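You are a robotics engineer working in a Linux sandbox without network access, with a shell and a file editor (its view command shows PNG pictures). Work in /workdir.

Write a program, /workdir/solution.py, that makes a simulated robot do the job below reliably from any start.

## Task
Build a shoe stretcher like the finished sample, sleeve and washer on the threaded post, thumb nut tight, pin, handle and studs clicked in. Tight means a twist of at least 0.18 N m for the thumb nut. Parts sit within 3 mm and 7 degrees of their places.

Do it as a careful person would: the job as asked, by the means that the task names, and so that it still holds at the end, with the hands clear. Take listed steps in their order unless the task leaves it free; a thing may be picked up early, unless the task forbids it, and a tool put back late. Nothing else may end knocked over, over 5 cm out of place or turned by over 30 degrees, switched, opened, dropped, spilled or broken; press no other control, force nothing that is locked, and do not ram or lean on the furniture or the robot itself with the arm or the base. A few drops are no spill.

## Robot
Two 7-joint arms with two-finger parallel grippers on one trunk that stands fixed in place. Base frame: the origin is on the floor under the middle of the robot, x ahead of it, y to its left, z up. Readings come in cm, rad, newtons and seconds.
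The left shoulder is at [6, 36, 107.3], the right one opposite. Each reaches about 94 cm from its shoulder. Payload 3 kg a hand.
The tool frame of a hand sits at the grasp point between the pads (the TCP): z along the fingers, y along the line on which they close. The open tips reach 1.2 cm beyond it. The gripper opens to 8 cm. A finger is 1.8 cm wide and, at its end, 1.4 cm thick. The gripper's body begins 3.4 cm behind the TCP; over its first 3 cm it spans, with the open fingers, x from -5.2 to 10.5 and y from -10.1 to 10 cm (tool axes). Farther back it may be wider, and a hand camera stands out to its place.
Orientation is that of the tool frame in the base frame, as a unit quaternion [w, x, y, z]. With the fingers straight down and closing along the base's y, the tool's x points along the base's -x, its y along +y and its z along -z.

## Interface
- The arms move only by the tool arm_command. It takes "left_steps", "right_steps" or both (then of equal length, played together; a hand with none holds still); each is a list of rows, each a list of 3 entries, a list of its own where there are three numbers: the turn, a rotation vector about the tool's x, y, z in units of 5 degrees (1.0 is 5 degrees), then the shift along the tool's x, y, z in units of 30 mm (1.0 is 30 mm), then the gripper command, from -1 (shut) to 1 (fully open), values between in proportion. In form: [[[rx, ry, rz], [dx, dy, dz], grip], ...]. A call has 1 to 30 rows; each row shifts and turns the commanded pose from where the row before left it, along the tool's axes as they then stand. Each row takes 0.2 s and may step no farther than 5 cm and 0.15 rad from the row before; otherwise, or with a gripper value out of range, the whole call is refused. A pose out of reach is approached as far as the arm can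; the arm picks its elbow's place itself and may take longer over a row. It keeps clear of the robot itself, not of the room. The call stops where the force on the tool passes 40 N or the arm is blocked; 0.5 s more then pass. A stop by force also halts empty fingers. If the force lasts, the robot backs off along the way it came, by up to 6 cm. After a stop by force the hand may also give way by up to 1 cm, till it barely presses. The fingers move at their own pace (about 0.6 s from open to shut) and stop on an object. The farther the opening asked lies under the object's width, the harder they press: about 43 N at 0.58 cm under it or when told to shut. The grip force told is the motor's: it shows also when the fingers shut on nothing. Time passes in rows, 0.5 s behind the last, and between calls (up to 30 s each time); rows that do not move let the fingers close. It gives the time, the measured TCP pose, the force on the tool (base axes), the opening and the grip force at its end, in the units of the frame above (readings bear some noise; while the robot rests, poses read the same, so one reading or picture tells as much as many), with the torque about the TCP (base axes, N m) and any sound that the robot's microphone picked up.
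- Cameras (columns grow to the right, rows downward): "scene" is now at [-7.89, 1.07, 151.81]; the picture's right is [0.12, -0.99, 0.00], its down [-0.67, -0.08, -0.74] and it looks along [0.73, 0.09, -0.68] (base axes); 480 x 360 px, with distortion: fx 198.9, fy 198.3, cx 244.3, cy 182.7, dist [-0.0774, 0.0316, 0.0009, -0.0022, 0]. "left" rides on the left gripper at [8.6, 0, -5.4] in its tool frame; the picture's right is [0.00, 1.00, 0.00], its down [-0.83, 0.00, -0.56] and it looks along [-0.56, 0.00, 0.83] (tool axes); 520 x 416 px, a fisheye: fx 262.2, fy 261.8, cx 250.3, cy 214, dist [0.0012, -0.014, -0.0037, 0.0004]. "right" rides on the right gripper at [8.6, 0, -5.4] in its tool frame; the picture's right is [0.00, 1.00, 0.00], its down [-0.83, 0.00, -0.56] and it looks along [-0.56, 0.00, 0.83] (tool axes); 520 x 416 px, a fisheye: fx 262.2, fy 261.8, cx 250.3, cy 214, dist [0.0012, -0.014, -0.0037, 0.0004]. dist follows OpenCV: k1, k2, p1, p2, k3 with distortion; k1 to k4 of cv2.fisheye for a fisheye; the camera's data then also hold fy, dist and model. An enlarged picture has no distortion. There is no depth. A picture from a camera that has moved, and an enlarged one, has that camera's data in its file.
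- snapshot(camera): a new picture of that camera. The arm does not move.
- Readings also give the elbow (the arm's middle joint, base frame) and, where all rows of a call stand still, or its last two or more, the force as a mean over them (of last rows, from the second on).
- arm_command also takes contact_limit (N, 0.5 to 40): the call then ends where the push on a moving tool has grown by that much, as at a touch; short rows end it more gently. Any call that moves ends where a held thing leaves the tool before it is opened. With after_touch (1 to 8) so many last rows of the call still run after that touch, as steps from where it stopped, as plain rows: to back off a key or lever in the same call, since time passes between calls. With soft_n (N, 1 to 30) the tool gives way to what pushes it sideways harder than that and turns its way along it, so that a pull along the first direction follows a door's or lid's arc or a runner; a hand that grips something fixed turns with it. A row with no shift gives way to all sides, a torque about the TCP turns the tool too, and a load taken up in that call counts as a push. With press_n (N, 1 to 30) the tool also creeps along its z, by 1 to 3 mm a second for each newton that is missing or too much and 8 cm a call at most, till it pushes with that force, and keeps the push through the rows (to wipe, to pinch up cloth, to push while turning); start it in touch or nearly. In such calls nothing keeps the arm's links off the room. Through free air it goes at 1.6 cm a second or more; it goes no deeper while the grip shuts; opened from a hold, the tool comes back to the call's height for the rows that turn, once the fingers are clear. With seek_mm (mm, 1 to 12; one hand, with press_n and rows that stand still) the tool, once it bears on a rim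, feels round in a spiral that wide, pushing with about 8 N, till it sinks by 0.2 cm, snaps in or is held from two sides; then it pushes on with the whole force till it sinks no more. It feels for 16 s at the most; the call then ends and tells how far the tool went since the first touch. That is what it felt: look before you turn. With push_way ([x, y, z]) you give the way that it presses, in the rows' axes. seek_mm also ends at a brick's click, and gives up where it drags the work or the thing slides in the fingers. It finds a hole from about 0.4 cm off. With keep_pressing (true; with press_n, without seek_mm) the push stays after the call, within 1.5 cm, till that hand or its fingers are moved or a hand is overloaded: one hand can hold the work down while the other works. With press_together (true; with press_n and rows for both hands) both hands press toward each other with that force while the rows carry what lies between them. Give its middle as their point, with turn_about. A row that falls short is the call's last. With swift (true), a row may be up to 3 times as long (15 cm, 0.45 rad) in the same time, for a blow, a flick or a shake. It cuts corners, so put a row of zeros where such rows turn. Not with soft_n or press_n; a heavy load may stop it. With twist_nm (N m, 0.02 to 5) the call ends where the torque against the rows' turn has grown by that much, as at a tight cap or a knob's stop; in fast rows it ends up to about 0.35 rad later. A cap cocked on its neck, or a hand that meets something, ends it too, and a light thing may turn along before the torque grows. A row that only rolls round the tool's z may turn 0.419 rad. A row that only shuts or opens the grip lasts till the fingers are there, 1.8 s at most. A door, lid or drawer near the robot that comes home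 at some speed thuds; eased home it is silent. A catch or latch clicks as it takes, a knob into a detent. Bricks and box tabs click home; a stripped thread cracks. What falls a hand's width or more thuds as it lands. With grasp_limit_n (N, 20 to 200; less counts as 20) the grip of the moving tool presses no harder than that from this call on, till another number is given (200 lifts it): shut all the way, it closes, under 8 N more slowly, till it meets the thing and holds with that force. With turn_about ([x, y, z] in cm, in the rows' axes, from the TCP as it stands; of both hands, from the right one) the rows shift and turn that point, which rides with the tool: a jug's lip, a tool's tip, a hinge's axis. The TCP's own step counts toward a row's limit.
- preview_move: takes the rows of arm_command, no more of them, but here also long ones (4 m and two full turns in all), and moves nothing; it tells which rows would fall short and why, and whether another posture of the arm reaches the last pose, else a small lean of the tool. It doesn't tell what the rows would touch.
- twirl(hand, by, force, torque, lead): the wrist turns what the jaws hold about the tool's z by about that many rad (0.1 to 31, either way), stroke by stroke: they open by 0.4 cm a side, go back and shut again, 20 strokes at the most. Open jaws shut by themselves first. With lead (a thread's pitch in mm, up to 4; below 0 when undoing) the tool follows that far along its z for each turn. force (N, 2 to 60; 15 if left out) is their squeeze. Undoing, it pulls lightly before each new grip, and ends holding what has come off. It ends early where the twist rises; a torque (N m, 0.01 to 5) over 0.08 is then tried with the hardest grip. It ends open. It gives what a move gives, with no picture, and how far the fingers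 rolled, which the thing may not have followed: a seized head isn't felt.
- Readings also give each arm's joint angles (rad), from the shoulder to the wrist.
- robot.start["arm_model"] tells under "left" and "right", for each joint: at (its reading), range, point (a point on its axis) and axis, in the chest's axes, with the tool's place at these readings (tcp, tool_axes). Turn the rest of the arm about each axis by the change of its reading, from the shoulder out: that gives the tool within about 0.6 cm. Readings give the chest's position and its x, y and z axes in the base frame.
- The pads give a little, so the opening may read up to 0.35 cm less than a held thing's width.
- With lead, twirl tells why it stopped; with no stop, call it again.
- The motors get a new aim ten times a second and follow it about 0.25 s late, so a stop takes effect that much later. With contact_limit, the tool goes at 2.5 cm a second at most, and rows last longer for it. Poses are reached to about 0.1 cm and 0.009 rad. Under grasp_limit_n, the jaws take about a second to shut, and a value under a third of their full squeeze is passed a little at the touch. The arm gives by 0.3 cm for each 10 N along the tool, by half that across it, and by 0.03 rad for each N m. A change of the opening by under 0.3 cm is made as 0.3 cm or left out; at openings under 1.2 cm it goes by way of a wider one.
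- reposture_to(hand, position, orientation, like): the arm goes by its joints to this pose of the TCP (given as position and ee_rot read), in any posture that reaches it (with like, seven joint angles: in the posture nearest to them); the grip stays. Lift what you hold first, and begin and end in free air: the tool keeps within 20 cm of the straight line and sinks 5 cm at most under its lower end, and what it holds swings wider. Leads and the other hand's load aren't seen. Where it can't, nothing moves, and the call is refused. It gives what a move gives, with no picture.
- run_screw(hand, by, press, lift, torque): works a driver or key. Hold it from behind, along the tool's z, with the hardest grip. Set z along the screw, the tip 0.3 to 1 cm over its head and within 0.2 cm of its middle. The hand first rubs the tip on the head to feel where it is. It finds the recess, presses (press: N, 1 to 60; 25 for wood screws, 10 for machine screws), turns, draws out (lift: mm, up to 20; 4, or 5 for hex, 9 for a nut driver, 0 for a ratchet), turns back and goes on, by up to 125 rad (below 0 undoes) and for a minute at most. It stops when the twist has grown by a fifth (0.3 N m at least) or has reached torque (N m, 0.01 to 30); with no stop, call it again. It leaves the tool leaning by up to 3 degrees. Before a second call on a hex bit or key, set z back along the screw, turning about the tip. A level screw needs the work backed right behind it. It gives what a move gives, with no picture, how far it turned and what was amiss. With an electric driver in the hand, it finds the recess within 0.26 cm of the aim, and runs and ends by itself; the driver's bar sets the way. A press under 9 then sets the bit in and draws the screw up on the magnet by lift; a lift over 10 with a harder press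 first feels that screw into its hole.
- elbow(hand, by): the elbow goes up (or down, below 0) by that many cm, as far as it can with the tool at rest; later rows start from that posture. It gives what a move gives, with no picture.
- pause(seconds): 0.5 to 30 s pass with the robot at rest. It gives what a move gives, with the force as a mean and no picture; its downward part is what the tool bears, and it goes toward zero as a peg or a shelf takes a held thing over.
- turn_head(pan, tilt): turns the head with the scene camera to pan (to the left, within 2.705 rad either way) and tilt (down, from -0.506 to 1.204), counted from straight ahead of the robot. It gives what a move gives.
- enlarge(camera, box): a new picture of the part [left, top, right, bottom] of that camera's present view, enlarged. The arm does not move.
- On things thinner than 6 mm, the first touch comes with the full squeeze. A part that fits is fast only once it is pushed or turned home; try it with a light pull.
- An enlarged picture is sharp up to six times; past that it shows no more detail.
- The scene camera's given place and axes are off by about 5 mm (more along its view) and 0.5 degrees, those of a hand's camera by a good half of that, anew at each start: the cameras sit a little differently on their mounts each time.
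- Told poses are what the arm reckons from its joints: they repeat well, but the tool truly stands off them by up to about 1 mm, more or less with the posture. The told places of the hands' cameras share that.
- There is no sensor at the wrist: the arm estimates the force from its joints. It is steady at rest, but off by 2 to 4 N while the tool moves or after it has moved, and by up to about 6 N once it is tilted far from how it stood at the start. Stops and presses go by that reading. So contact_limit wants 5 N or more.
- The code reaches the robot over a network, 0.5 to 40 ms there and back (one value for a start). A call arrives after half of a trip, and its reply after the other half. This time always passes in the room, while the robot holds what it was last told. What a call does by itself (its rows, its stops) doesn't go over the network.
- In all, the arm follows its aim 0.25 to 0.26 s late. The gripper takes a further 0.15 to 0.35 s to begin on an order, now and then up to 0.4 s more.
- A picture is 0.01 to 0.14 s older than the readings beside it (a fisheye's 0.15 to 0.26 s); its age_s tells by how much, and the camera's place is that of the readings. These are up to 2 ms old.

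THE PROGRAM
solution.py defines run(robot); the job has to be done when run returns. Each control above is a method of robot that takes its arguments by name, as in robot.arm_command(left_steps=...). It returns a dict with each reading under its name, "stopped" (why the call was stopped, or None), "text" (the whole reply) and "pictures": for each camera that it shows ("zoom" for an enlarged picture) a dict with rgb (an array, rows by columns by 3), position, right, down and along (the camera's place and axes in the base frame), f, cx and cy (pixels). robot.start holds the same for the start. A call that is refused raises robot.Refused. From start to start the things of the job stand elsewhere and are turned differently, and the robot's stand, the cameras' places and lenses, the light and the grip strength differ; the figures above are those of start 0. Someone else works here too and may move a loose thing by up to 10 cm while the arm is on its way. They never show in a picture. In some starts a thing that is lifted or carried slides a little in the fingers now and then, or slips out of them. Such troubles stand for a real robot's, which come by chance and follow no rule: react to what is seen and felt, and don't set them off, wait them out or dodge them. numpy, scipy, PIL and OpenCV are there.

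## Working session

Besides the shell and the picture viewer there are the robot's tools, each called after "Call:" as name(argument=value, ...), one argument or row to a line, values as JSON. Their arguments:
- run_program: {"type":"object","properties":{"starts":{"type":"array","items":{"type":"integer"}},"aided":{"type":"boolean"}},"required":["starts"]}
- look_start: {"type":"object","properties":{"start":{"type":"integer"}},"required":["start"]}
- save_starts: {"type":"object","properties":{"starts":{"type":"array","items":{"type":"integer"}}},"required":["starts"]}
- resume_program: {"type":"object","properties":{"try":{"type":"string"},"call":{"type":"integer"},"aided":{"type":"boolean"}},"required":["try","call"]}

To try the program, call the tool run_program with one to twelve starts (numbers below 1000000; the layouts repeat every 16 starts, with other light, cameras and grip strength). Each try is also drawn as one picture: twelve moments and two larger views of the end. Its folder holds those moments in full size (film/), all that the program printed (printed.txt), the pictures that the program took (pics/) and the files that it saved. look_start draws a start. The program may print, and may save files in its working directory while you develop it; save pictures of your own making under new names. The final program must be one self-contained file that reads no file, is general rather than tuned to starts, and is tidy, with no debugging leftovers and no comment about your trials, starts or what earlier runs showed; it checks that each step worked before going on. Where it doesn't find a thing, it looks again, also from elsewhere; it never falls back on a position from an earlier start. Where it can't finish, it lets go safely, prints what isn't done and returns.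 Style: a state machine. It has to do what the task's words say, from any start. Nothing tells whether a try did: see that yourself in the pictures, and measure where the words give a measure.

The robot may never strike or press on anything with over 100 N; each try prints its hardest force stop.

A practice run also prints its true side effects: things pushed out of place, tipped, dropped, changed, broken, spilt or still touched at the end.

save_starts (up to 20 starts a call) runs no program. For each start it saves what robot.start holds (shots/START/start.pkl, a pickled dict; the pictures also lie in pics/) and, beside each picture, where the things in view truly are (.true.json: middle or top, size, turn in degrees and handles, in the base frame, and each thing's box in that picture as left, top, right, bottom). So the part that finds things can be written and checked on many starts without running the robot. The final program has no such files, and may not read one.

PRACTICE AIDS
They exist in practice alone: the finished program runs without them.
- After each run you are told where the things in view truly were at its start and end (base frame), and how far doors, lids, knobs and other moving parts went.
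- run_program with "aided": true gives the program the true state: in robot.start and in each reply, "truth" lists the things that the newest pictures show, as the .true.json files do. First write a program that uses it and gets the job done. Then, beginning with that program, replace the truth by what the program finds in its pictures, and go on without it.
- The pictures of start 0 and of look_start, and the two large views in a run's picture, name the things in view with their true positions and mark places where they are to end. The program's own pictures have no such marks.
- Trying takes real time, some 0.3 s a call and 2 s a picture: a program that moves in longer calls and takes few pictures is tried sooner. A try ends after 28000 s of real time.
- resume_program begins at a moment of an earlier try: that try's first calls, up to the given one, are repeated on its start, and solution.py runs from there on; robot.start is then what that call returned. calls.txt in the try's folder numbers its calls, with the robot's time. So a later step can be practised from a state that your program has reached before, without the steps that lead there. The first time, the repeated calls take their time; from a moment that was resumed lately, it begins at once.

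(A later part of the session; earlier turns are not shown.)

```bash
cd /workdir && ls && wc -l src/*.py
```

```text
build.py
dev
pics
runs
shots
solution.py
src
start0
tab.py
tab2.py
    16 src/00_head.py
    90 src/10_geometry.py
   169 src/20_shapes.py
   248 src/25_parts.py
   258 src/30_vision.py
   146 src/32_search.py
    64 src/35_chain.py
    52 src/38_clearance.py
   229 src/40_arm.py
   167 src/50_bench.py
   377 src/60_planner.py
   517 src/80_job.py
  2333 total
```

```bash
cd /workdir && sed -n 1,420p src/80_job.py
```

```text
# ---------------------------------------------------------------- the job

ATTEMPTS = 12                 # moves and searches allowed for one part
SURVEY_SHIFTS = ((0, 0, 0), (-5, -9, -3), (-2, 8, 3), (-9, 0, 2))
# Where to try next, along the tool's x and y, when a part lands on a rim.
NUDGES = ((0, 0), (0.17, 0), (-0.17, 0), (0, 0.16), (0, -0.16), (0.33, 0), (-0.33, 0),
          (0.18, 0.16), (-0.18, -0.16), (0.18, -0.16), (-0.18, 0.16))
TIGHT_TWIST, LEAST_TWIST = 0.35, 0.24
PITCH_MM, SEATED = 1.0, 0.16


def twist_told(stop):
    """The twist at which a twirl ended, from the reason that it gives."""
    if slipped := re.search(r"at about ([\d.]+) N m", stop or ""):
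        return float(slipped[1])
    return TIGHT_TWIST if "rose to the torque" in (stop or "") else 0.0


class Job:
    """The state machine. Each state is a method that returns the next one."""

    def __init__(self, robot):
        readings = dict(robot.start)
        self.arms = [Arm(robot, side, readings) for side in ("left", "right")]
        self.bench = Bench()
        self.planner = Planner(self.bench, self.arms)
        self.todo, self.attempts = list(PARTS), 0
        self.shifts = itertools.cycle(SURVEY_SHIFTS)
        self.move = None       # the move under way
        self.frame = None      # the frame's pose as the working hand last saw it
        self.seat = None       # where in the frame's axes the held part is to go
        self.helper = None     # the arm that holds the rail
        self.nut_tight = False

    def run(self):
        state = self.begin
        while state:
            note("==", state.__name__)  #DEV
            try:
                state = state()
            except Setback as setback:
                print(f"{state.__name__}: {setback}")
                note("SETBACK", setback)  #DEV
                self.attempts += 1
                state = self.recover if self.attempts < ATTEMPTS else self.finish

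    # ---- states

    def begin(self):
        for arm in self.arms:
            arm.calibrate()
        return self.find_sample

    def find_sample(self):
        """Looks from high up for the sample, which tells where the work lies."""
        self.work_with(self.arms[0])
        for y, x in itertools.product((18, 32, 4), (60, 46, 72)):
            self.arm.travel(pose((x, y, TABLE + 32)) @ DOWN, [])
            if Search(self.bench, [self.arm]).find("sample", 0.72):
                return self.survey
        raise Setback("the sample is not to be seen")

    def survey(self):
        """Looks over the table with both hands, each time from other places."""
        bench, shift = self.bench, next(self.shifts)
        for arm in sorted(self.arms, key=lambda arm: arm is not self.arm):
            x, y, z = bench.lying["sample"][:3, 3] + (-14, -1.5 if arm.side == "left" else -45.5, 24)
            arm.opening = WIDEST
            arm.travel(pose(np.add((min(x, 76), y, z), shift)) @ DOWN, bench.bodies())
            if not arm.calibrated:
                arm.calibrate()
        first = bench.extent is None and self.attempts < 2
        needed = KINDS if first else ("frame", self.todo[0], self.move and self.move.name)
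        if missing := Search(bench, self.arms).renew(needed):
            raise Setback("not found: " + ", ".join(missing))
        if bench.extent is None:
            bench.measure_extent()
            self.planner.choose_site()
        return self.choose

    def choose(self):
        self.attempts += 1
        if not self.todo or self.attempts > ATTEMPTS:
            return self.finish
        part = self.todo[0]
        if part not in self.bench.lying and part not in self.bench.fitted:
            return self.survey
        move = self.planner.next_move(part)
        if move is None:
            raise Setback(f"there is no way to put the {part} on")
        self.move = move
        note("plan", move.name, move.arm.side, "grasp", next((i for i, g in enumerate(self.kind.grasps) if g is move.grasp), -1), "cost 0", "to", move.goal and move.goal[0][:3, 3])  #DEV
        self.work_with(move.arm)
        return self.fetch

    def fetch(self):
        """Looks closely at a thing and takes hold of it."""
        name, arm, grasp, expected, goal = self.move
        bench, points = self.bench, apply(expected, KINDS[name].shape.points[::3])
        arm.opening = grasp.width and self.free_opening(expected @ grasp.tool, grasp.width)
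        hover = arm.lifted(expected @ grasp.tool, points[:, 2].max() + 0.8)
        pictures = self.observe(hover, self.frame_points(expected, 5.0) if name in bench.fitted else points)
        if name in bench.fitted:
            self.seat = nearest(pose(self.kind.seat) @ self.kind.alike, inverse(bench.lying["frame"]) @ expected)
            self.locate_frame(pictures, points.mean(0))
        seen = self.locate(name, expected, pictures)
        if apart(seen @ grasp.tool, expected @ grasp.tool)[0] > 0.8:
            return self.choose
        self.move = self.move._replace(origin=seen)
        if not grasp.width:
            return self.drag
        if name == "nut" and name in bench.fitted:
            return self.steady
        self.take(seen)
        if name in bench.fitted:
            return self.insert if self.kind.way[2] else self.slide
        return self.present if goal is None else self.set_down

    def drag(self):
        """Slides a part that cannot be gripped to a freer place, under the shut fingertips."""
        name, arm, grasp, origin, (goal, _) = self.move
        arm.settle(raised(origin @ grasp.tool, 0.6), 0.08)
        arm.feel(raised(origin @ grasp.tool, -0.4))
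        arm.bear_down(7, arm.pose, arm.pose, pose((goal - origin)[:3, 3] * (1, 1, 0)) @ arm.pose, step=0.35)
        arm.move(arm.lifted(arm.pose, CLEAR), step=1.2)
        self.bench.lying[name] = goal
        return self.survey

    def set_down(self):
        let_go, resting = self.move.goal
        self.put(let_go)
        self.bench.lying[self.move.name] = resting
        if self.move.name == "frame":
            self.planner.site = None
        self.locate(self.move.name, resting, [self.arm.zoom(apply(resting, self.kind.shape.corners))])
        return self.choose

    def present(self):
        """Brings the held part to the frame and looks closely at both."""
        kind, arm = self.kind, self.arm
        self.frame = self.bench.lying["frame"]
        self.seat = self.planner.seat_for(self.move.name, arm)
        entrance = self.frame @ kind.before_seat(kind.entry / 2)
        hover = arm.lifted(self.tool_at(kind.entry + 1.0), TABLE + 0.4)
        self.locate_frame(self.observe(hover, self.frame_points(entrance, 4.5)), entrance[:3, 3])
        self.look_in_hand(0.03)
        return self.insert if kind.way[2] else self.slide

    def insert(self):
        """Lowers the held part onto its pegs or into its hole."""
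        kind, arm = self.kind, self.arm
        self.bench.fit(self.move.name, self.seat)
        for nudge in NUDGES:
            aside = pose(nudge @ np.array([np.cross(Z, arm.pose[:3, 1]), arm.pose[:3, 1]]))
            arm.settle(aside @ self.tool_at(min(self.way_left, kind.entry + 0.25)))
            depth = self.free_depth()
            note("  aligned", (inverse(self.frame @ self.seat) @ arm.pose @ arm.hold.pose)[:3, 3], "depth %.2f" % depth)  #DEV
            touched = arm.feel(aside @ self.tool_at(depth - 0.05))
            note("  down", (inverse(self.frame @ self.seat) @ arm.pose @ arm.hold.pose)[:3, 3], arm.force)  #DEV
            engaged = self.way_left < kind.loose + 0.1
            if engaged and can_press(kind, arm.pose, self.seat):
                return self.press
            if touched:
                arm.let_up()
            if engaged:
                return self.release
            arm.move(raised(arm.pose, 0.35), step=0.3)
            self.look_in_hand(0.03)
        raise Setback(f"the {self.move.name} does not go on")

    def slide(self):
        """Pushes the held part along the rail up to the stop, just above the table."""
        arm = self.arm
        self.bench.fit(self.move.name, self.seat)
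        arm.settle(raised(self.tool_at(min(self.way_left, self.kind.entry + 0.4)), 0.05))
        for lift in (0.05, 0.15, -0.02):
            arm.feel(raised(self.tool_at(-0.25), lift), step=0.35)
            note("  slid", (inverse(self.frame @ self.seat) @ arm.pose @ arm.hold.pose)[:3, 3], arm.force)  #DEV
            if self.way_left < 0.05:
                return self.release
        raise Setback(f"the {self.move.name} does not slide home")

    def press(self):
        """Presses the held part in till it clicks."""
        for force in (16, 25):
            self.arm.bear_down(force, *[self.arm.pose] * 8)
            note("  pressed", force, "%.2f" % self.way_left, self.arm.force)  #DEV
            if self.fastened:
                break
        self.arm.let_up()
        return self.release if self.fastened else self.push

    def push(self):
        """Pushes a part in with shut fingertips, where it slid in the grip."""
        arm = self.arm
        self.let_go()
        arm.grip(0)
        tip = (0.85 * np.clip(-8 * arm.pose[2, 0], -1, 1), 0, 1.2)
        top = apply(self.frame @ self.seat, Z * (self.kind.shape.high[2] - 0.1))
        target = pose(top - apply(arm.pose, tip)) @ arm.pose
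        arm.settle(raised(target, min(arm.pose[2, 3] - target[2, 3], 1.5)))
        arm.feel(target)
        arm.bear_down(29, *[arm.pose] * 10)
        arm.let_up()
        arm.move(arm.lifted(arm.pose, CLEAR))
        return self.check

    def steady(self):
        """The other hand takes hold of the rail's end, so that the frame cannot turn."""
        bench, site = self.bench, self.bench.lying["frame"]
        helper = self.helper = self.planner.nut_arms(site)[1]
        grasp = RAIL_HOLDS[self.planner.rail_costs(site, bench.bodies("frame")).argmin()]
        helper.opening = grasp.width + ROOMY
        helper.travel(raised(site @ grasp.tool, 2.2), bench.bodies() + [(TURNING_ROOM, site)])
        picture = helper.zoom(self.frame_points(helper.pose, 8.0))
        fit = Fit([(picture, assembly("nut"), picture.hand + bench.bodies("frame"))], site,
                  helper.pose[:3, 3], freedom((0.3, 0.3, 0.03), (0.1, 0.1, 1.5)))
        note("  rail sup %.2f seen %.2f" % (fit.support, fit.seen), (fit.pose @ grasp.tool - site @ grasp.tool)[:3, 3])  #DEV
        show("rail", fit.sights, fit.pose)  #DEV
        tool = (fit.pose if fit.support > 0.5 else site) @ grasp.tool
        helper.settle(raised(tool, 1.4), 0.08)
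        helper.settle(tool, 0.08)
        helper.grip(0)
        if abs(helper.gap - grasp.width) > 0.4:
            raise Setback("the fingers did not close on the rail")
        return self.tighten

    def tighten(self):
        """Starts the nut on its thread, runs it down, and turns it till it has held the twist three times."""
        arm, start = self.arm, self.arm.pose
        self.grip_nut(start)
        arm.bear_down(8, *[arm.pose] * 3)
        arm.bear_down(8, arm.pose @ turn(Z * np.pi / 2), twist_nm=TIGHT_TWIST)
        arm.let_up()
        self.grip_nut_anew(start)
        heights, held = [self.way_left], 0
        while held < 3:
            if len(heights) > 14 or (len(heights) > 3 and heights[-1] > max(heights[-3] - 0.1, SEATED)):
                raise Setback("the nut does not get tight")
            turns, squeeze = (1, 45) if heights[-1] < SEATED / 2 else (2, 20)
            arm.hold = None
            stop = arm.call("twirl", hand=arm.side, by=2 * np.pi * turns, lead=PITCH_MM,
                            force=squeeze, torque=TIGHT_TWIST)
            self.grip_nut_anew(start)
            heights.append(self.way_left)
            held += heights[-1] < SEATED and twist_told(stop) >= LEAST_TWIST
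            note("  twist %.2f nut left %.2f" % (twist_told(stop), self.way_left), "frame", self.frame[:3, 3], "%.1f" % np.degrees(yaw_of(self.frame)), "tcp", arm.pose[:3, 3])  #DEV
        self.nut_tight = True
        return self.release

    def release(self):
        self.let_go()
        self.free_helper()
        return self.check if self.fastened else self.choose

    def check(self):
        """Sees whether the part sits where it belongs."""
        name, kind = self.move.name, self.kind
        expected = self.frame @ self.seat
        pictures = [self.arm.zoom(self.frame_points(expected @ pose(kind.shape.middle), 6.0))]
        self.locate_frame(pictures, expected[:3, 3])
        expected = self.frame @ self.seat
        seen = self.locate(name, expected, pictures, kind.leeway(
            expected, 0.04 + 0.2 * np.abs(kind.way), (0.7, 0.7, 12 if name == "nut" else 2), self.frame))
        left = kind.way_left(inverse(self.frame) @ seen)
        askew = apart(seen, expected)[1] if kind.turns < 12 else angle_between(seen[:3, 2], Z)
        note("CHECK", name, "left %.2f askew %.1f" % (left, np.degrees(askew)), self.fastened)  #DEV
        if left < 0.2 and askew < np.radians(5.5) and self.fastened:
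            self.bench.fit(name, self.seat)
            self.todo.remove(name)
            self.attempts = 0
            for arm in self.arms:
                arm.heard = ""
        return self.choose

    def recover(self):
        if self.move:
            self.planner.failed.append(self.move)
        self.free_hand()
        return self.survey if "sample" in self.bench.lying else self.find_sample

    def finish(self):
        with contextlib.suppress(Setback):
            self.free_hand()
        for arm in sorted(self.arms, key=lambda arm: arm is not self.arm):
            with contextlib.suppress(Setback):
                arm.travel(arm.parking, self.bench.bodies())
        print("Not done: " + ", ".join(self.todo) if self.todo else "The shoe stretcher is built.")

    # ---- the move under way

    @property
    def kind(self):
        return KINDS[self.move.name]

    @property
    def way_left(self):
        return self.kind.way_left(inverse(self.frame) @ self.arm.pose @ self.arm.hold.pose)

    @property
    def fastened(self):
        if self.kind.fastening == "click":
            return any(word in arm.heard for arm in self.arms for word in ("snap", "click"))
        return self.kind.fastening is None or self.nut_tight

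    def tool_at(self, distance):
        """The tool's pose that has the held part at a distance before its seat."""
        return (self.frame @ pose(np.multiply(self.kind.way, distance)) @ self.seat
                @ inverse(self.arm.hold.pose))

    def free_depth(self):
        """How near to its seat the hand can bring the held part."""
        depths, bodies = np.linspace(0, self.kind.loose, 7), self.bench.bodies(self.move.name)
        tools = np.array([self.tool_at(depth - 0.2) for depth in depths])
        blocked = clashes(spread(tools, HAND_POINTS), bodies, 0.3)
        blocked |= fingers_clash(tools, np.full(7, self.arm.gap + TIGHT), bodies, stroke=TIGHT - 0.2)
        return depths[min(blocked.sum(), 6)]

    def free_opening(self, tool, width):
        """The widest useful opening for which the fingers have room."""
        openings = width + np.array([TIGHT, 0.7, 1.0, ROOMY])
        blocked = fingers_clash(np.array([raised(tool, 0.15)] * 4), openings + 0.3,
                                self.bench.bodies(self.move.name))
        return min(openings[max(3 - blocked.sum(), 0)], WIDEST)

    # ---- looking

    def frame_points(self, place, reach):
        """Points on the frame and its parts near a place."""
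        points = np.vstack([apply(T, shape.points[::3])
                            for shape, T in placed(self.frame, self.bench.group("frame"))])
        return points[np.linalg.norm(points[:, :2] - place[:2, 3], axis=1) < reach]

    def vantage(self, hover, points):
        """A pose near another from which the camera sees the points well, at a new angle."""
        arm, middle = self.arm, points.mean(0)
        tools = np.array([pose(shift) @ arm.lifted(hover, CLEAR)
                          for shift in lathe([(3, 0), (6, 0), (9, 0)], sides=8)])
        tools = tools[np.isfinite(strain(arm, tools))
                      & ~clashes(spread(tools, HAND_POINTS), self.bench.bodies(), 2.0)
                      & ~clashes(spread(tools, arm.tip_points()), self.bench.bodies(), 0.5)]

        def worth(T):
            picture = arm.aim(arm.lens, T)
            sight = picture.camera[:3, 3] - middle
            parallax = angle_between(sight, (hover @ arm.mount)[:3, 3] - middle)
            return shown(picture, points[::3], []) ** 2 * (min(parallax, 0.7) + unit(sight)[2])

        return max(tools, key=worth, default=arm.lifted(hover, CLEAR))

    def observe(self, hover, points):
        """Goes to a pose by way of a second view, with a picture of the points from each."""
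        pictures = []
        for T in (self.vantage(hover, points), hover):
            self.arm.travel(T, self.bench.bodies(self.move.name if self.arm.hold else None))
            pictures.append(self.arm.zoom(points))
        return pictures

    def locate(self, name, expected, pictures, usual=None):
        """Finds a thing near where it is expected, and notes it on the bench."""
        bench, kind = self.bench, KINDS[name]
        sights = [(picture, bench.group(name), picture.hand + bench.bodies(name)) for picture in pictures]
        if usual is None:
            usual = (kind.leeway(expected, 0.2, 3) if name in bench.fitted
                     else kind.resting_leeway(expected, 0.3, 0.1))
        fit = best_fit(sights, expected, apply(expected, kind.shape.middle), usual,
                       kind.leeway(expected, 0.6, min(7, 30 / kind.shape.radius)))
        if kind.twin is not None and name in bench.lying and fit.support < 0.93:
            other = Fit(sights, fit.pose @ kind.twin, fit.pivot, usual)
            if other.support > fit.support:
                fit, expected = other, expected @ kind.twin
        note("  see", name, "sup %.2f seen %.2f" % (fit.support, fit.seen), fit.pose[:3, 3], "moved", (fit.pose - expected)[:3, 3], np.degrees(rotvec(fit.pose @ inverse(expected))).round(1))  #DEV
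        show("see_" + name, sights, fit.pose)  #DEV
        if fit.support < 0.52:
            bench.unfit(name, expected)
            raise Setback(f"the {name} is not where it was expected")
        if name in bench.fitted:
            bench.fit(name, inverse(self.frame) @ fit.pose)
        else:
            bench.record(name, fit.pose, expected)
        return fit.pose

    def locate_frame(self, pictures, pivot):
        """Finds the frame, with the parts that are done, near where it last was."""
        bench, kind, expected = self.bench, KINDS["frame"], self.bench.lying["frame"]
        others = bench.bodies("frame", self.move.name)
        if self.move.name in bench.fitted:
            others.append((self.kind.shape, bench.place_of(self.move.name)))
        sights = [(picture, assembly(self.todo[0]), picture.hand + picture.load + others)
                  for picture in pictures]
        guess = expected if len(pictures) > 1 else self.frame
        rise = 0.1 if len(pictures) > 1 else 0.01
        fit = best_fit(sights, guess, pivot, kind.leeway(guess, (0.25, 0.25, rise), (0.15, 0.15, 1.5)),
                       kind.leeway(guess, (0.9, 0.9, rise), (0.15, 0.15, 7)))
        note("  frame sup %.2f seen %.2f" % (fit.support, fit.seen), fit.pose[:3, 3], "moved", (fit.pose - guess)[:3, 3], np.degrees(rotvec(fit.pose @ inverse(guess))).round(1))  #DEV
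        show("frame", sights, fit.pose)  #DEV
        if fit.support < 0.56:
            raise Setback("the frame is not where it was")
        self.frame = fit.pose
        bench.lying["frame"] = flat(*fit.pose[:2, 3], TABLE, yaw_of(fit.pose))

    def look_in_hand(self, doubt):
        """Sees how the held thing sits in the fingers, unless something hides it; it may have slid."""
        arm, kind, hold = self.arm, self.kind, self.arm.hold
        picture = arm.zoom(apply(arm.pose @ hold.pose, kind.shape.corners), margin=16)
        tool, guess, others = picture.tool, picture.tool @ hold.pose, self.bench.bodies(self.move.name)
        if hidden(apply(guess, kind.shape.points[::5]), picture.camera[:3, 3], others).mean() > 0.6:
            return
        sights = [(picture, hold.group, picture.hand + others)]
        fit = best_fit(sights, guess, apply(tool, Z * PAD_MIDDLE),
                       kind.leeway(guess, (doubt, doubt, 0.03), 20 * doubt, tool),
                       kind.leeway(guess, (0.35, 0.08, 0.35), (2, 8, 3), tool))
        note("  in hand sup %.2f seen %.2f" % (fit.support, fit.seen), "moved", (inverse(tool) @ fit.pose - hold.pose)[:3, 3], np.degrees(rotvec(inverse(tool) @ fit.pose @ inverse(hold.pose))).round(1), "gap", arm.gap)  #DEV
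        show("hand", sights, fit.pose)  #DEV
        if fit.support < 0.42:
            raise Setback(f"the {self.move.name} does not sit in the fingers as it should")
        hold.pose = inverse(tool) @ fit.pose
```

```bash
cd /workdir && sed -n 420,520p src/80_job.py; cat src/60_planner.py
```

```text
    # ---- handling

    def work_with(self, arm):
        """Gets the other arm out of the way."""
        for other in self.arms:
            if other is not arm and apart(other.pose, other.parking)[0] > 3:
                other.travel(other.parking, self.bench.bodies())
        self.arm = arm

    def take(self, place):
        """Comes down on a thing and grips it."""
        arm, grasp = self.arm, self.move.grasp
        tool = place @ grasp.tool
        arm.settle(raised(tool, arm.pose[2, 3] - tool[2, 3]), 0.08)
        arm.feel(raised(tool, -0.15 * grasp.shallow), step=0.15 if grasp.shallow else 0.3)
        if arm.pose[2, 3] > tool[2, 3] + 0.3:
            raise Setback(f"the fingers met something above the {self.move.name}")
        self.close_on(place)
        self.look_in_hand(0.08)

    def close_on(self, place):
        """Shuts the fingers, which centre the thing and square it between them."""
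        arm, grasp = self.arm, self.move.grasp
        arm.grip(0)
        if not -0.55 < arm.gap - grasp.width < 0.4 or arm.gap < 0.15:
            raise Setback(f"the fingers did not close on the {self.move.name}")
        off = inverse(arm.pose) @ place @ grasp.tool
        note("  closed, off", off[:3, 3], "gap", arm.gap, "of", grasp.width, arm.readings[arm.side + "_finger_force"])  #DEV
        arm.hold = Hold(self.bench.group(self.move.name), pose(off[:3, 3] * (1, 0, 1))
                        @ turn(rotvec(off) * Y) @ inverse(grasp.tool), arm.gap)

    def put(self, place):
        """Sets the held thing down gently and lets go."""
        arm = self.arm
        above = max(TABLE + 3.0 - apply(place, self.kind.shape.corners)[:, 2].min(), 1.0)
        arm.travel(raised(place, above) @ inverse(arm.hold.pose), self.bench.bodies(self.move.name))
        with contextlib.suppress(Setback):
            self.look_in_hand(0.03)
        tool = place @ inverse(arm.hold.pose)
        arm.settle(raised(tool, above - 0.4))
        arm.feel(raised(tool, -0.05), step=0.2)
        self.let_go()

    def let_go(self):
        """Opens the fingers as far as there is room and draws the hand up."""
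        arm = self.arm
        arm.hold = None
        arm.grip(self.free_opening(arm.pose, arm.gap + 0.08))
        arm.move(arm.lifted(arm.pose, CLEAR), step=1.2)

    def free_helper(self):
        helper, self.helper = self.helper, None
        if helper:
            helper.grip(RAIL_HOLDS[0].width + ROOMY)
            helper.travel(helper.parking, self.bench.bodies())

    def free_hand(self):
        """Empties the working hand safely and raises it."""
        arm = self.arm
        self.free_helper()
        if arm.hold:
            name, origin = self.move.name, self.move.origin
            engaged = name in self.bench.fitted and self.way_left < self.kind.entry - 0.3
            if not engaged and apart(arm.pose @ arm.hold.pose, origin)[0] > 0.5:
                self.bench.unfit(name, origin)
                self.put(origin)
        if arm.opening == 0:
            self.let_go()
        arm.move(arm.lifted(arm.pose, CLEAR), step=1.2)

    # ---- the nut

    def grip_nut(self, start):
        """Sees how far down the nut is, and grips it by the two flats that suit the start pose."""
        arm, grasp = self.arm, self.move.grasp
        pictures = [arm.zoom(self.frame_points(self.frame, 3.5))]
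        self.locate_frame(pictures, self.frame[:3, 3])
        seen = self.locate("nut", self.frame @ self.bench.fitted["nut"], pictures,
                           freedom((0.03, 0.03, 0.2), (0.5, 0.5, 10)))
        level = flat(*seen[:2, 3], max(seen[2, 3], self.frame[2, 3] + self.kind.seat[2]), yaw_of(seen))
        place = nearest(level @ self.kind.alike, start @ inverse(grasp.tool))
        arm.settle(place @ grasp.tool, 0.06)
        self.close_on(place)

    def grip_nut_anew(self, start):
        """Opens, rolls the hand back to the start pose and grips the nut again."""
        arm, grasp = self.arm, self.move.grasp
        arm.hold = None
        arm.grip(grasp.width + ROOMY)
        felt = inverse(self.frame) @ arm.pose @ inverse(grasp.tool)
        self.bench.fit("nut", flat(0, 0, felt[2, 3], yaw_of(felt)))
        arm.move(pose(arm.pose[:3, 3] + Z * 0.3, start[:3, :3]))
        self.grip_nut(start)


def run(robot):
    Job(robot).run()

# ---------------------------------------------------------------- planning

# One thing taken and put: to a pose on the table, or with no goal to its seat.
Move = namedtuple("Move", "name arm grasp origin goal")

ROOMY, TIGHT = 1.4, 0.45   # how much wider than a thing the fingers may open
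EXTRA_MOVE = 6.0
RELAYS = 3                 # how often a part may have to be laid down to right it


def strain(arm, tools):
    """How hard it is for an arm to reach each of the poses; endless where it cannot."""
    postures, ease = arm.chain.solve(tools)
    wrists = tools[:, :3, 3] - 21 * tools[:, :3, 2]
    other_hand = arm.parking[:2, 3] * (1, -1)
    room = np.minimum(np.linalg.norm(tools[:, :2, 3] - other_hand, axis=1),
                      np.linalg.norm(wrists[:, :2] - other_hand, axis=1))
    cost = 8 * np.maximum(0.3 - ease, 0) + 0.1 * np.abs(postures[:, 6] + 0.4)
    cost += 0.03 * np.maximum(65 - room, 0)
    return np.where((ease > 0.04) & (room > 28), cost, np.inf)


def hand_costs(kind, holds, places, bodies, margin=0.0):
    """The tool's pose for each grasp on a thing at each of the places, and how awkward
    it is among the bodies; endless where there is no room."""
    tools = places @ np.array([hold.tool for hold in holds])[:, None]
    widths = np.outer([hold.width for hold in holds], np.ones(len(places)))
    free = (np.abs(tools[..., 2, 1]) < 0.3) & (tools[..., 2, 2] < -0.2)
    free &= [[not touches(apply(hold.tool, HAND_POINTS), [(kind.shape, SAME)], 0.3).any()] for hold in holds]
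    free[free] = ~fingers_clash(tools[free], widths[free] + TIGHT, bodies, margin, stroke=TIGHT)
    free[free] = ~clashes(spread(tools[free], HAND_POINTS), bodies, 0.7 + 3 * margin)
    camera_height = tools[..., 2, :3] @ unit(CAMERA_MOUNT[:3, 3])
    costs = np.arccos(np.clip(-tools[..., 2, 2], -1, 1)) + 4 * np.maximum(0.5 - camera_height, 0)
    costs[free] += fingers_clash(tools[free], widths[free] + ROOMY, bodies, room=0.2, stroke=ROOMY)
    return tools, np.where(free, costs, np.inf)


@functools.lru_cache(maxsize=None)
def landing_grasps(kind):
    """For each landing on a bare table, the grasps that can leave a part so and those that can take it."""
    return [[np.isfinite(hand_costs(kind, kind.grasps, raised(T, TABLE) @ kind.alike, [])[1]).any(1)
             for T in landing] for landing in kind.landings]


def relayed(kind, puts):
    """The costs of putting a part on, by arm and grasp, if it may be laid down once more on its way."""
    return np.min([puts] + [np.where(leaves, puts[:, takes].min(initial=np.inf) + EXTRA_MOVE, puts)
                            for leaves, takes in landing_grasps(kind)], 0)


def can_press(kind, tools, seats):
    """Whether a part that is held so at these seats can be clicked in with the same grip."""
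    true = np.abs(wrap(np.arctan2(seats[..., 1, 0], seats[..., 0, 0]), 2 * np.pi / kind.turns)) < 0.01
    return true & (tools[..., 2, 2] < -0.68) & (kind.fastening == "click")


def track(name, site):
    """Points on a thing all along the last of its way to its place."""
    kind = KINDS[name]
    poses = [SAME] if name == "frame" else [
        kind.before_seat(distance) for distance in np.linspace(0, kind.entry + 1.0, 4)]
    return spread(site @ np.array(poses), kind.shape.points[::4]).reshape(-1, 3)


class Planner:
    """Chooses arms, grasps and places. Costs are arrays over arm, grasp and place."""

    def __init__(self, bench, arms):
        self.bench, self.arms = bench, arms
        self.site = None     # where the frame is still to be moved
        self.refused = []    # sites at which the work got stuck
        self.failed = []     # moves that went wrong

    @staticmethod
    def costs(arms, kind, holds, places, bodies, margin=0.0):
        """What it costs each arm to have its hand in each grasp on a thing at each of the places."""
        tools, costs = hand_costs(kind, holds, places, bodies, margin)
        result, free = np.array([costs] * len(arms)), np.isfinite(costs)
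        if free.any():
            result[:, free] += [strain(arm, tools[free]) for arm in arms]
        return result

    def pick_costs(self, name, bodies=None):
        kind, place = KINDS[name], self.bench.place_of(name)
        bodies = bodies or self.bench.bodies(name) + placed(place, self.bench.group(name)[1:])
        costs = self.costs(self.arms, kind, kind.grasps, place @ kind.alike, bodies)
        tools = place @ kind.alike @ np.array([hold.tool for hold in kind.grasps])[:, None]
        for move in self.failed:
            costs += 1.5 * (np.abs(tools - move.origin @ move.grasp.tool).max((2, 3)) < 0.4)
        idle = [apart(arm.pose, arm.parking)[0] < 3 for arm in self.arms]
        return costs + np.add.outer(0.4 * np.array(idle), [hold.cost for hold in kind.grasps])[..., None]

    def seat_costs(self, name, site, others, arms=None, holds=None, margin=0.0):
        """The poses in the frame's axes in which a part may be put on, and their costs."""
        kind, arms, holds = KINDS[name], arms or self.arms, holds or KINDS[name].grasps
        turns = AROUND if kind.fastening else kind.alike
        bodies = others + placed(site, assembly(name))

        def costs_at(distance):
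            return self.costs(arms, kind, holds, site @ kind.before_seat(distance) @ turns, bodies, margin)

        costs = costs_at(0.0)
        seats = pose(kind.seat) @ turns
        if touches(track(name, site), others, 0.4 + 3 * margin).any():
            costs += np.inf
        elif kind.way[2]:
            costs = np.minimum(costs, costs_at(kind.loose) + 0.5)
        else:
            costs = np.maximum(costs, costs_at(kind.entry + 1.0))
        if kind.fastening == "click":
            costs += 3.0 * ~can_press(kind, seats @ np.array([hold.tool for hold in holds])[:, None], seats)
        return seats, costs

    def nut_arms(self, site):
        """The arm on the toe's side, which turns the nut, and the one that holds the rail."""
        return self.arms if site[1, 1] > 0 else self.arms[::-1]

    def rail_costs(self, site, others):
        return self.costs(self.nut_arms(site)[1:], KINDS["frame"], RAIL_HOLDS, site[None],
                          others + [(TURNING_ROOM, site)]).ravel()

    def tightening_cost(self, site, others):
        nut = PARTS["nut"]
        turning = self.costs(self.nut_arms(site)[:1], nut, nut.grasps[:1],
                             site @ pose(nut.seat) @ AROUND[6:], others)
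        return turning.max() + self.rail_costs(site, others).min()

    def tightening(self):
        """The move that takes the nut on its post, with the hand's camera over the toe."""
        nut, site = PARTS["nut"], self.bench.lying["frame"]
        if not np.isfinite(self.tightening_cost(site, self.bench.bodies("frame"))):
            return None
        origin = nearest(self.bench.place_of("nut") @ nut.alike, site @ AROUND[8])
        return Move("nut", self.nut_arms(site)[0], nut.grasps[0], origin, None)

    def seat_for(self, name, arm):
        """The best of the poses in which the part that an arm holds may be put on."""
        hold = Grasp(inverse(arm.hold.pose), arm.gap, 0.0, False)
        for margin in (0.0, -0.12):
            seats, costs = self.seat_costs(name, self.bench.lying["frame"],
                                           self.bench.bodies(name, "frame"), [arm], [hold], margin)
            if np.isfinite(costs.min()):
                return seats[costs.argmin()]
        raise Setback(f"the {name} cannot be put on as it is held")

    def goal_costs(self, name, site, others):
        if name == "frame":
            return self.costs(self.arms, KINDS[name], KINDS[name].grasps, site[None], others)
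        return self.seat_costs(name, site, others)[1]

    def in_the_way(self, name, site):
        """The loose parts that lie where a thing has to go."""
        points, later = track(name, site), list(KINDS)[list(KINDS).index(name) + 1:]
        return [other for other in later if other in self.bench.lying
                and touches(points, [(KINDS[other].shape, self.bench.lying[other])], 0.8).any()]

    def spots(self, step):
        """Points all over the known part of the table."""
        (x0, y0), (x1, y1) = self.bench.extent
        return apply(self.bench.lying["sample"], box(np.arange(x0, x1, step), np.arange(y0, y1, 2), [0]))

    def on_table(self, clouds):
        local = apply(inverse(self.bench.lying["sample"]), clouds)[..., :2]
        return in_box(local, *self.bench.extent).all(-1)

    def overreach(self, points):
        """How far the points lie beyond the easy reach of both arms."""
        return sum(np.maximum(np.linalg.norm((points - arm.chain.shoulder)[..., :2], axis=-1) - 74, 0)
                   for arm in self.arms)

    def other_sites(self, count):
        """Promising poses for the frame, with room for the whole stretcher."""
        bench, here = self.bench, self.bench.lying["frame"]
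        yaws = yaw_of(bench.lying["sample"]) + np.radians([0, 8, -8, 180])
        sites = np.array([flat(*point, yaw) for point in self.spots(1.0) for yaw in yaws])
        sites = sites[self.on_table(spread(sites, box((-4, 4), (-19, 7), [0])))]
        zones = spread(sites, WORK_ZONE)
        free = ~clashes(zones, bench.bodies("frame", *PARTS), 0.6)
        sites, zones = sites[free], zones[free]
        rough = (0.5 * self.overreach(sites[:, :3, 3]) + 0.1 * self.overreach(zones.mean(1))
                 + 0.05 * np.linalg.norm((sites - here)[:, :3, 3], axis=1)
                 + 2.0 * np.linalg.norm((sites - here)[:, :3, 0], axis=1))
        for name in PARTS.keys() & bench.lying.keys():
            rough += 2.0 * clashes(zones, [(PARTS[name].shape, bench.lying[name])], 0.6)
        for site in self.refused:
            rough += 20 * (np.linalg.norm((sites - site)[:, :3, 3], axis=1) < 3)
        sites = sites[np.argsort(rough)]
        return distinct(sites, np.hstack([sites[:, :2, 3] * (2, 1), 8 * sites[:, :2, 0]]), 5.0, count)

    def choose_site(self):
        """Leaves the frame where it is, unless the job is much easier with it elsewhere."""
        bench, here = self.bench, self.bench.lying["frame"]
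        fixed = bench.bodies("frame", *PARTS)
        picks = {name: self.pick_costs(name).min(2) for name in ("frame", *PARTS) if name in bench.lying}

        def effort(site, enough):
            total = 0.0 if "heel" in bench.fitted else min(self.tightening_cost(site, fixed), 300)
            blockers = set()
            for name in list(picks)[site is here:]:
                pick, put = picks[name], self.goal_costs(name, site, fixed).min(2)
                if np.isinf(pick).all() and name != "frame":
                    moved = bench.bodies(name, "frame") + placed(site, bench.group("frame"))
                    pick = self.pick_costs(name, moved).min(2)
                relay = pick.min() + put.min() + EXTRA_MOVE * (1 if KINDS[name].spare else 4)
                total += min((pick + put).min(), relay, put.min() + 60, 300)
                blockers.update(self.in_the_way(name, site))
                if total > enough:
                    break
            return total + EXTRA_MOVE * len(blockers)

        self.site, least = None, effort(here, np.inf)
        note("site here %.1f" % least)  #DEV
        if least > 2 * EXTRA_MOVE + 2.0 * len(picks):
            for site in self.other_sites(10):
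                extra = 2 * EXTRA_MOVE + 2 * apart(here, site)[1]
                total = extra + effort(site, least - extra)
                note("site", site[:2, 3], round(np.degrees(yaw_of(site))), "%.1f" % total)  #DEV
                if total < least:
                    self.site, least = site, total

    def frame_goal(self):
        return self.bench.lying["frame"] if self.site is None else self.site

    def move_for(self, name, picks, puts, goal):
        """The cheapest move, from the costs of picking and those of putting by arm and grasp."""
        total = picks + puts[..., None]
        arm, hold, alike = np.unravel_index(total.argmin(), total.shape)
        if not np.isfinite(total.min()):
            return None
        kind = KINDS[name]
        return Move(name, self.arms[arm], kind.grasps[hold],
                    self.bench.place_of(name) @ kind.alike[alike], goal)

    def regrip(self, name):
        """The move that takes a part where it sits on the frame, to turn it true and bring it home."""
        kind, bench = KINDS[name], self.bench
        seats, puts = self.seat_costs(name, bench.lying["frame"], bench.bodies("frame"))
        costs = self.pick_costs(name)
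        for k, start in enumerate(bench.fitted[name] @ kind.alike):
            end = nearest(pose(kind.seat) @ kind.alike, start)
            passed = [apart(start, T)[1] + apart(T, end)[1] < apart(start, end)[1] + 0.3 for T in seats]
            costs[..., k] += puts[..., passed].max(2)
        return self.move_for(name, costs, np.zeros(puts.shape[:2]), None)

    def free_places(self, name, resting, bodies):
        """For a few handy spots on the table, the ways in which a resting part has room there."""
        kind, spots = KINDS[name], self.spots(2.0)
        turns = (AROUND[:12 // kind.turns if abs(resting[2, 2]) > 0.99 else 12]
                 @ pose(-apply(resting, kind.shape.middle) * (1, 1, 0)))
        moves = np.array([pose(spot) @ turns for spot in spots])
        footprint = apply(resting, kind.shape.points) * (1, 1, 0) + Z * 1.1
        outlines = spread(moves.reshape(-1, 4, 4), distinct(footprint, footprint, 0.8, 60))
        free = (self.on_table(outlines) & ~clashes(outlines, bodies, 1.0)).reshape(moves.shape[:2])
        rank = (self.overreach(spots) - 2 * free.mean(1)
                + 0.2 * np.linalg.norm(spots - self.bench.place_of(name)[:3, 3], axis=1)
                + 0.1 * np.linalg.norm(spots - self.frame_goal()[:3, 3], axis=1)
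                + 2 * clashes(spots[:, None] + lathe([(2.2, 1.1), (3.5, 1.1)]), bodies, 0.8))
        order = np.argsort(np.where(free.any(1), rank, np.inf))[:free.any(1).sum()]
        return [moves[k][free[k]] for k in distinct(order, spots[order], 5.0, 8)]

    def aside(self, name, later, keep_clear=()):
        """The move that lays a part down elsewhere, given what it costs to put it on later."""
        kind, others, picks = KINDS[name], self.bench.bodies(name), self.pick_costs(name)
        later = later + [hold.cost for hold in kind.grasps]
        bodies = [*others, *keep_clear, (WORK_ROOM, self.frame_goal())]

        def totals(places, known):
            """Adds to the known costs by arm and grasp those at the places."""
            useful = np.flatnonzero(np.isfinite(known).any(0))
            result = np.full((*known.shape, len(places), kind.turns), np.inf)
            result[:, useful] = self.costs(
                self.arms, kind, [kind.grasps[k] for k in useful],
                (places[:, None] @ kind.alike).reshape(-1, 4, 4), others).reshape(result[:, useful].shape)
            return result + known[..., None, None]

        least, best = np.inf, None
        for (let_go, resting), (leaves, takes) in zip(kind.landings, landing_grasps(kind)):
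            if picks[:, leaves].min(initial=np.inf) + later[:, takes].min(initial=np.inf) >= least:
                continue
            for moves in self.free_places(name, resting, bodies):
                way = np.linalg.norm((moves - self.bench.place_of(name))[:, :3, 3], axis=1)
                onward = totals(moves @ resting, later).min((0, 1, 3)) + 0.04 * way
                total = totals(moves @ let_go, picks.min(2)) + onward[:, None]
                if total.min() < least:
                    arm, hold, k, j = np.unravel_index(total.argmin(), total.shape)
                    least, best = total.min(), Move(
                        name, self.arms[arm], kind.grasps[hold],
                        self.bench.place_of(name) @ kind.alike[picks[arm, hold].argmin()],
                        tuple(moves[k] @ T @ kind.alike[j] for T in (let_go, resting)))
        return best

    def drag(self, name):
        """The move that slides a part under the fingertips to where it can be gripped."""
        kind, place, others = KINDS[name], self.bench.lying[name], self.bench.bodies(name)
        points = apply(place, kind.shape.points[::2])
        x, y, top = points[points[:, 2] > points[:, 2].max() - 0.15].mean(0)
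        presses = grasps(0.0, (x, y), top, range(0, 360, 15), (0, -28, 35), place)
        points[:, 2] = np.maximum(points[:, 2], TABLE) + 0.1
        shifts = np.array([pose(shift) for shift in lathe([(2, 0), (3.5, 0), (5.5, 0)], sides=16)])
        swept = np.hstack([points + share * shifts[:, None, :3, 3] for share in np.linspace(0.25, 1.1, 5)])
        shifts = shifts[~clashes(swept, others, -0.05) & self.on_table(spread(shifts, points))]
        ends = np.array([place, *(shifts @ place)])
        total = self.costs(self.arms, kind, presses, ends, others)
        total += total[..., :1] + 0.2 * np.linalg.norm((ends - place)[:, :3, 3], axis=1)
        later = self.later_costs(name)[..., None]
        total += [(self.costs(self.arms, kind, kind.grasps, T @ kind.alike, others) + later).min() for T in ends]
        arm, press, end = np.unravel_index(total.argmin(), total.shape)
        return Move(name, self.arms[arm], presses[press], place, (ends[end],) * 2) if end else None

    def later_costs(self, name):
        """What it will cost in the end to put a part on, by arm and grasp."""
        later = self.goal_costs(name, self.frame_goal(), self.bench.bodies("frame", *PARTS)).min(2)
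        for _ in range(RELAYS):
            later = relayed(KINDS[name], later)
        return np.minimum(later, (RELAYS + 2) * EXTRA_MOVE)

    def clear_away(self, name, keep_clear=()):
        """The move that gets a loose part out of the way."""
        return self.aside(name, self.later_costs(name), keep_clear)

    def own_move(self, name):
        """The move that brings a thing where it belongs, or to where fewer moves can."""
        if name in self.bench.fitted:
            return self.tightening() if name == "nut" else self.regrip(name)
        site, picks = self.frame_goal(), self.pick_costs(name)
        puts = self.goal_costs(name, site, self.bench.bodies(name, "frame")).min(2)
        if name == "frame" or np.isfinite(picks.min(2) + puts).any():
            return self.move_for(name, picks, puts, (site, site) if name == "frame" else None)
        for _ in range(RELAYS):
            later, puts = puts, relayed(KINDS[name], puts)
            if np.isfinite(picks.min(2) + puts).any():
                return self.aside(name, later)
        return None

    def make_room(self, name, plan):
        """The move that takes away a loose part which alone spoils a plan for a thing."""
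        bench = self.bench
        ends = [bench.place_of(name), self.frame_goal() @ pose(KINDS[name].seat or (0, 0, 0))]
        gaps = {other: min(apart(T, bench.lying[other])[0] for T in ends) for other in PARTS
                if other != name and other in bench.lying and PARTS[other].spare}
        for other in sorted(gaps, key=gaps.get)[:4]:
            place = bench.lying.pop(other)
            helps = plan(name)
            bench.lying[other] = place
            if helps and (move := self.clear_away(other, [(HAND_ROOM, T) for T in ends])):
                return move
        return None

    def stranded(self, name):
        """Whether the growing stretcher will shut a loose part in."""
        bodies = self.bench.bodies("frame", *PARTS) + placed(self.frame_goal(), assembly(name))
        return not np.isfinite(self.pick_costs(name, bodies).min())

    def options(self, part):
        """Moves that may help to put a part on, the best first; None for those that fail."""
        bench, name = self.bench, part if self.site is None else "frame"
        for other in PARTS:
            if other in bench.lying and PARTS[other].spare and self.stranded(other):
                yield self.clear_away(other)
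        for other in self.in_the_way(name, self.frame_goal()):
            yield self.clear_away(other) or self.make_room(other, self.clear_away) or self.drag(other)
            return
        yield self.own_move(name) or self.make_room(name, self.own_move)
        if name in PARTS and name in bench.lying:
            yield self.drag(name)

    def next_move(self, part):
        """The move that best helps to put a part on, or None."""
        for _ in range(3):
            if move := next(filter(None, self.options(part)), None):
                return move
            self.refused.append(self.frame_goal())
            self.choose_site()
        if part in self.bench.lying:
            return self.clear_away(part, [(PARTS[part].shape, self.bench.lying[part])])
        return None
```

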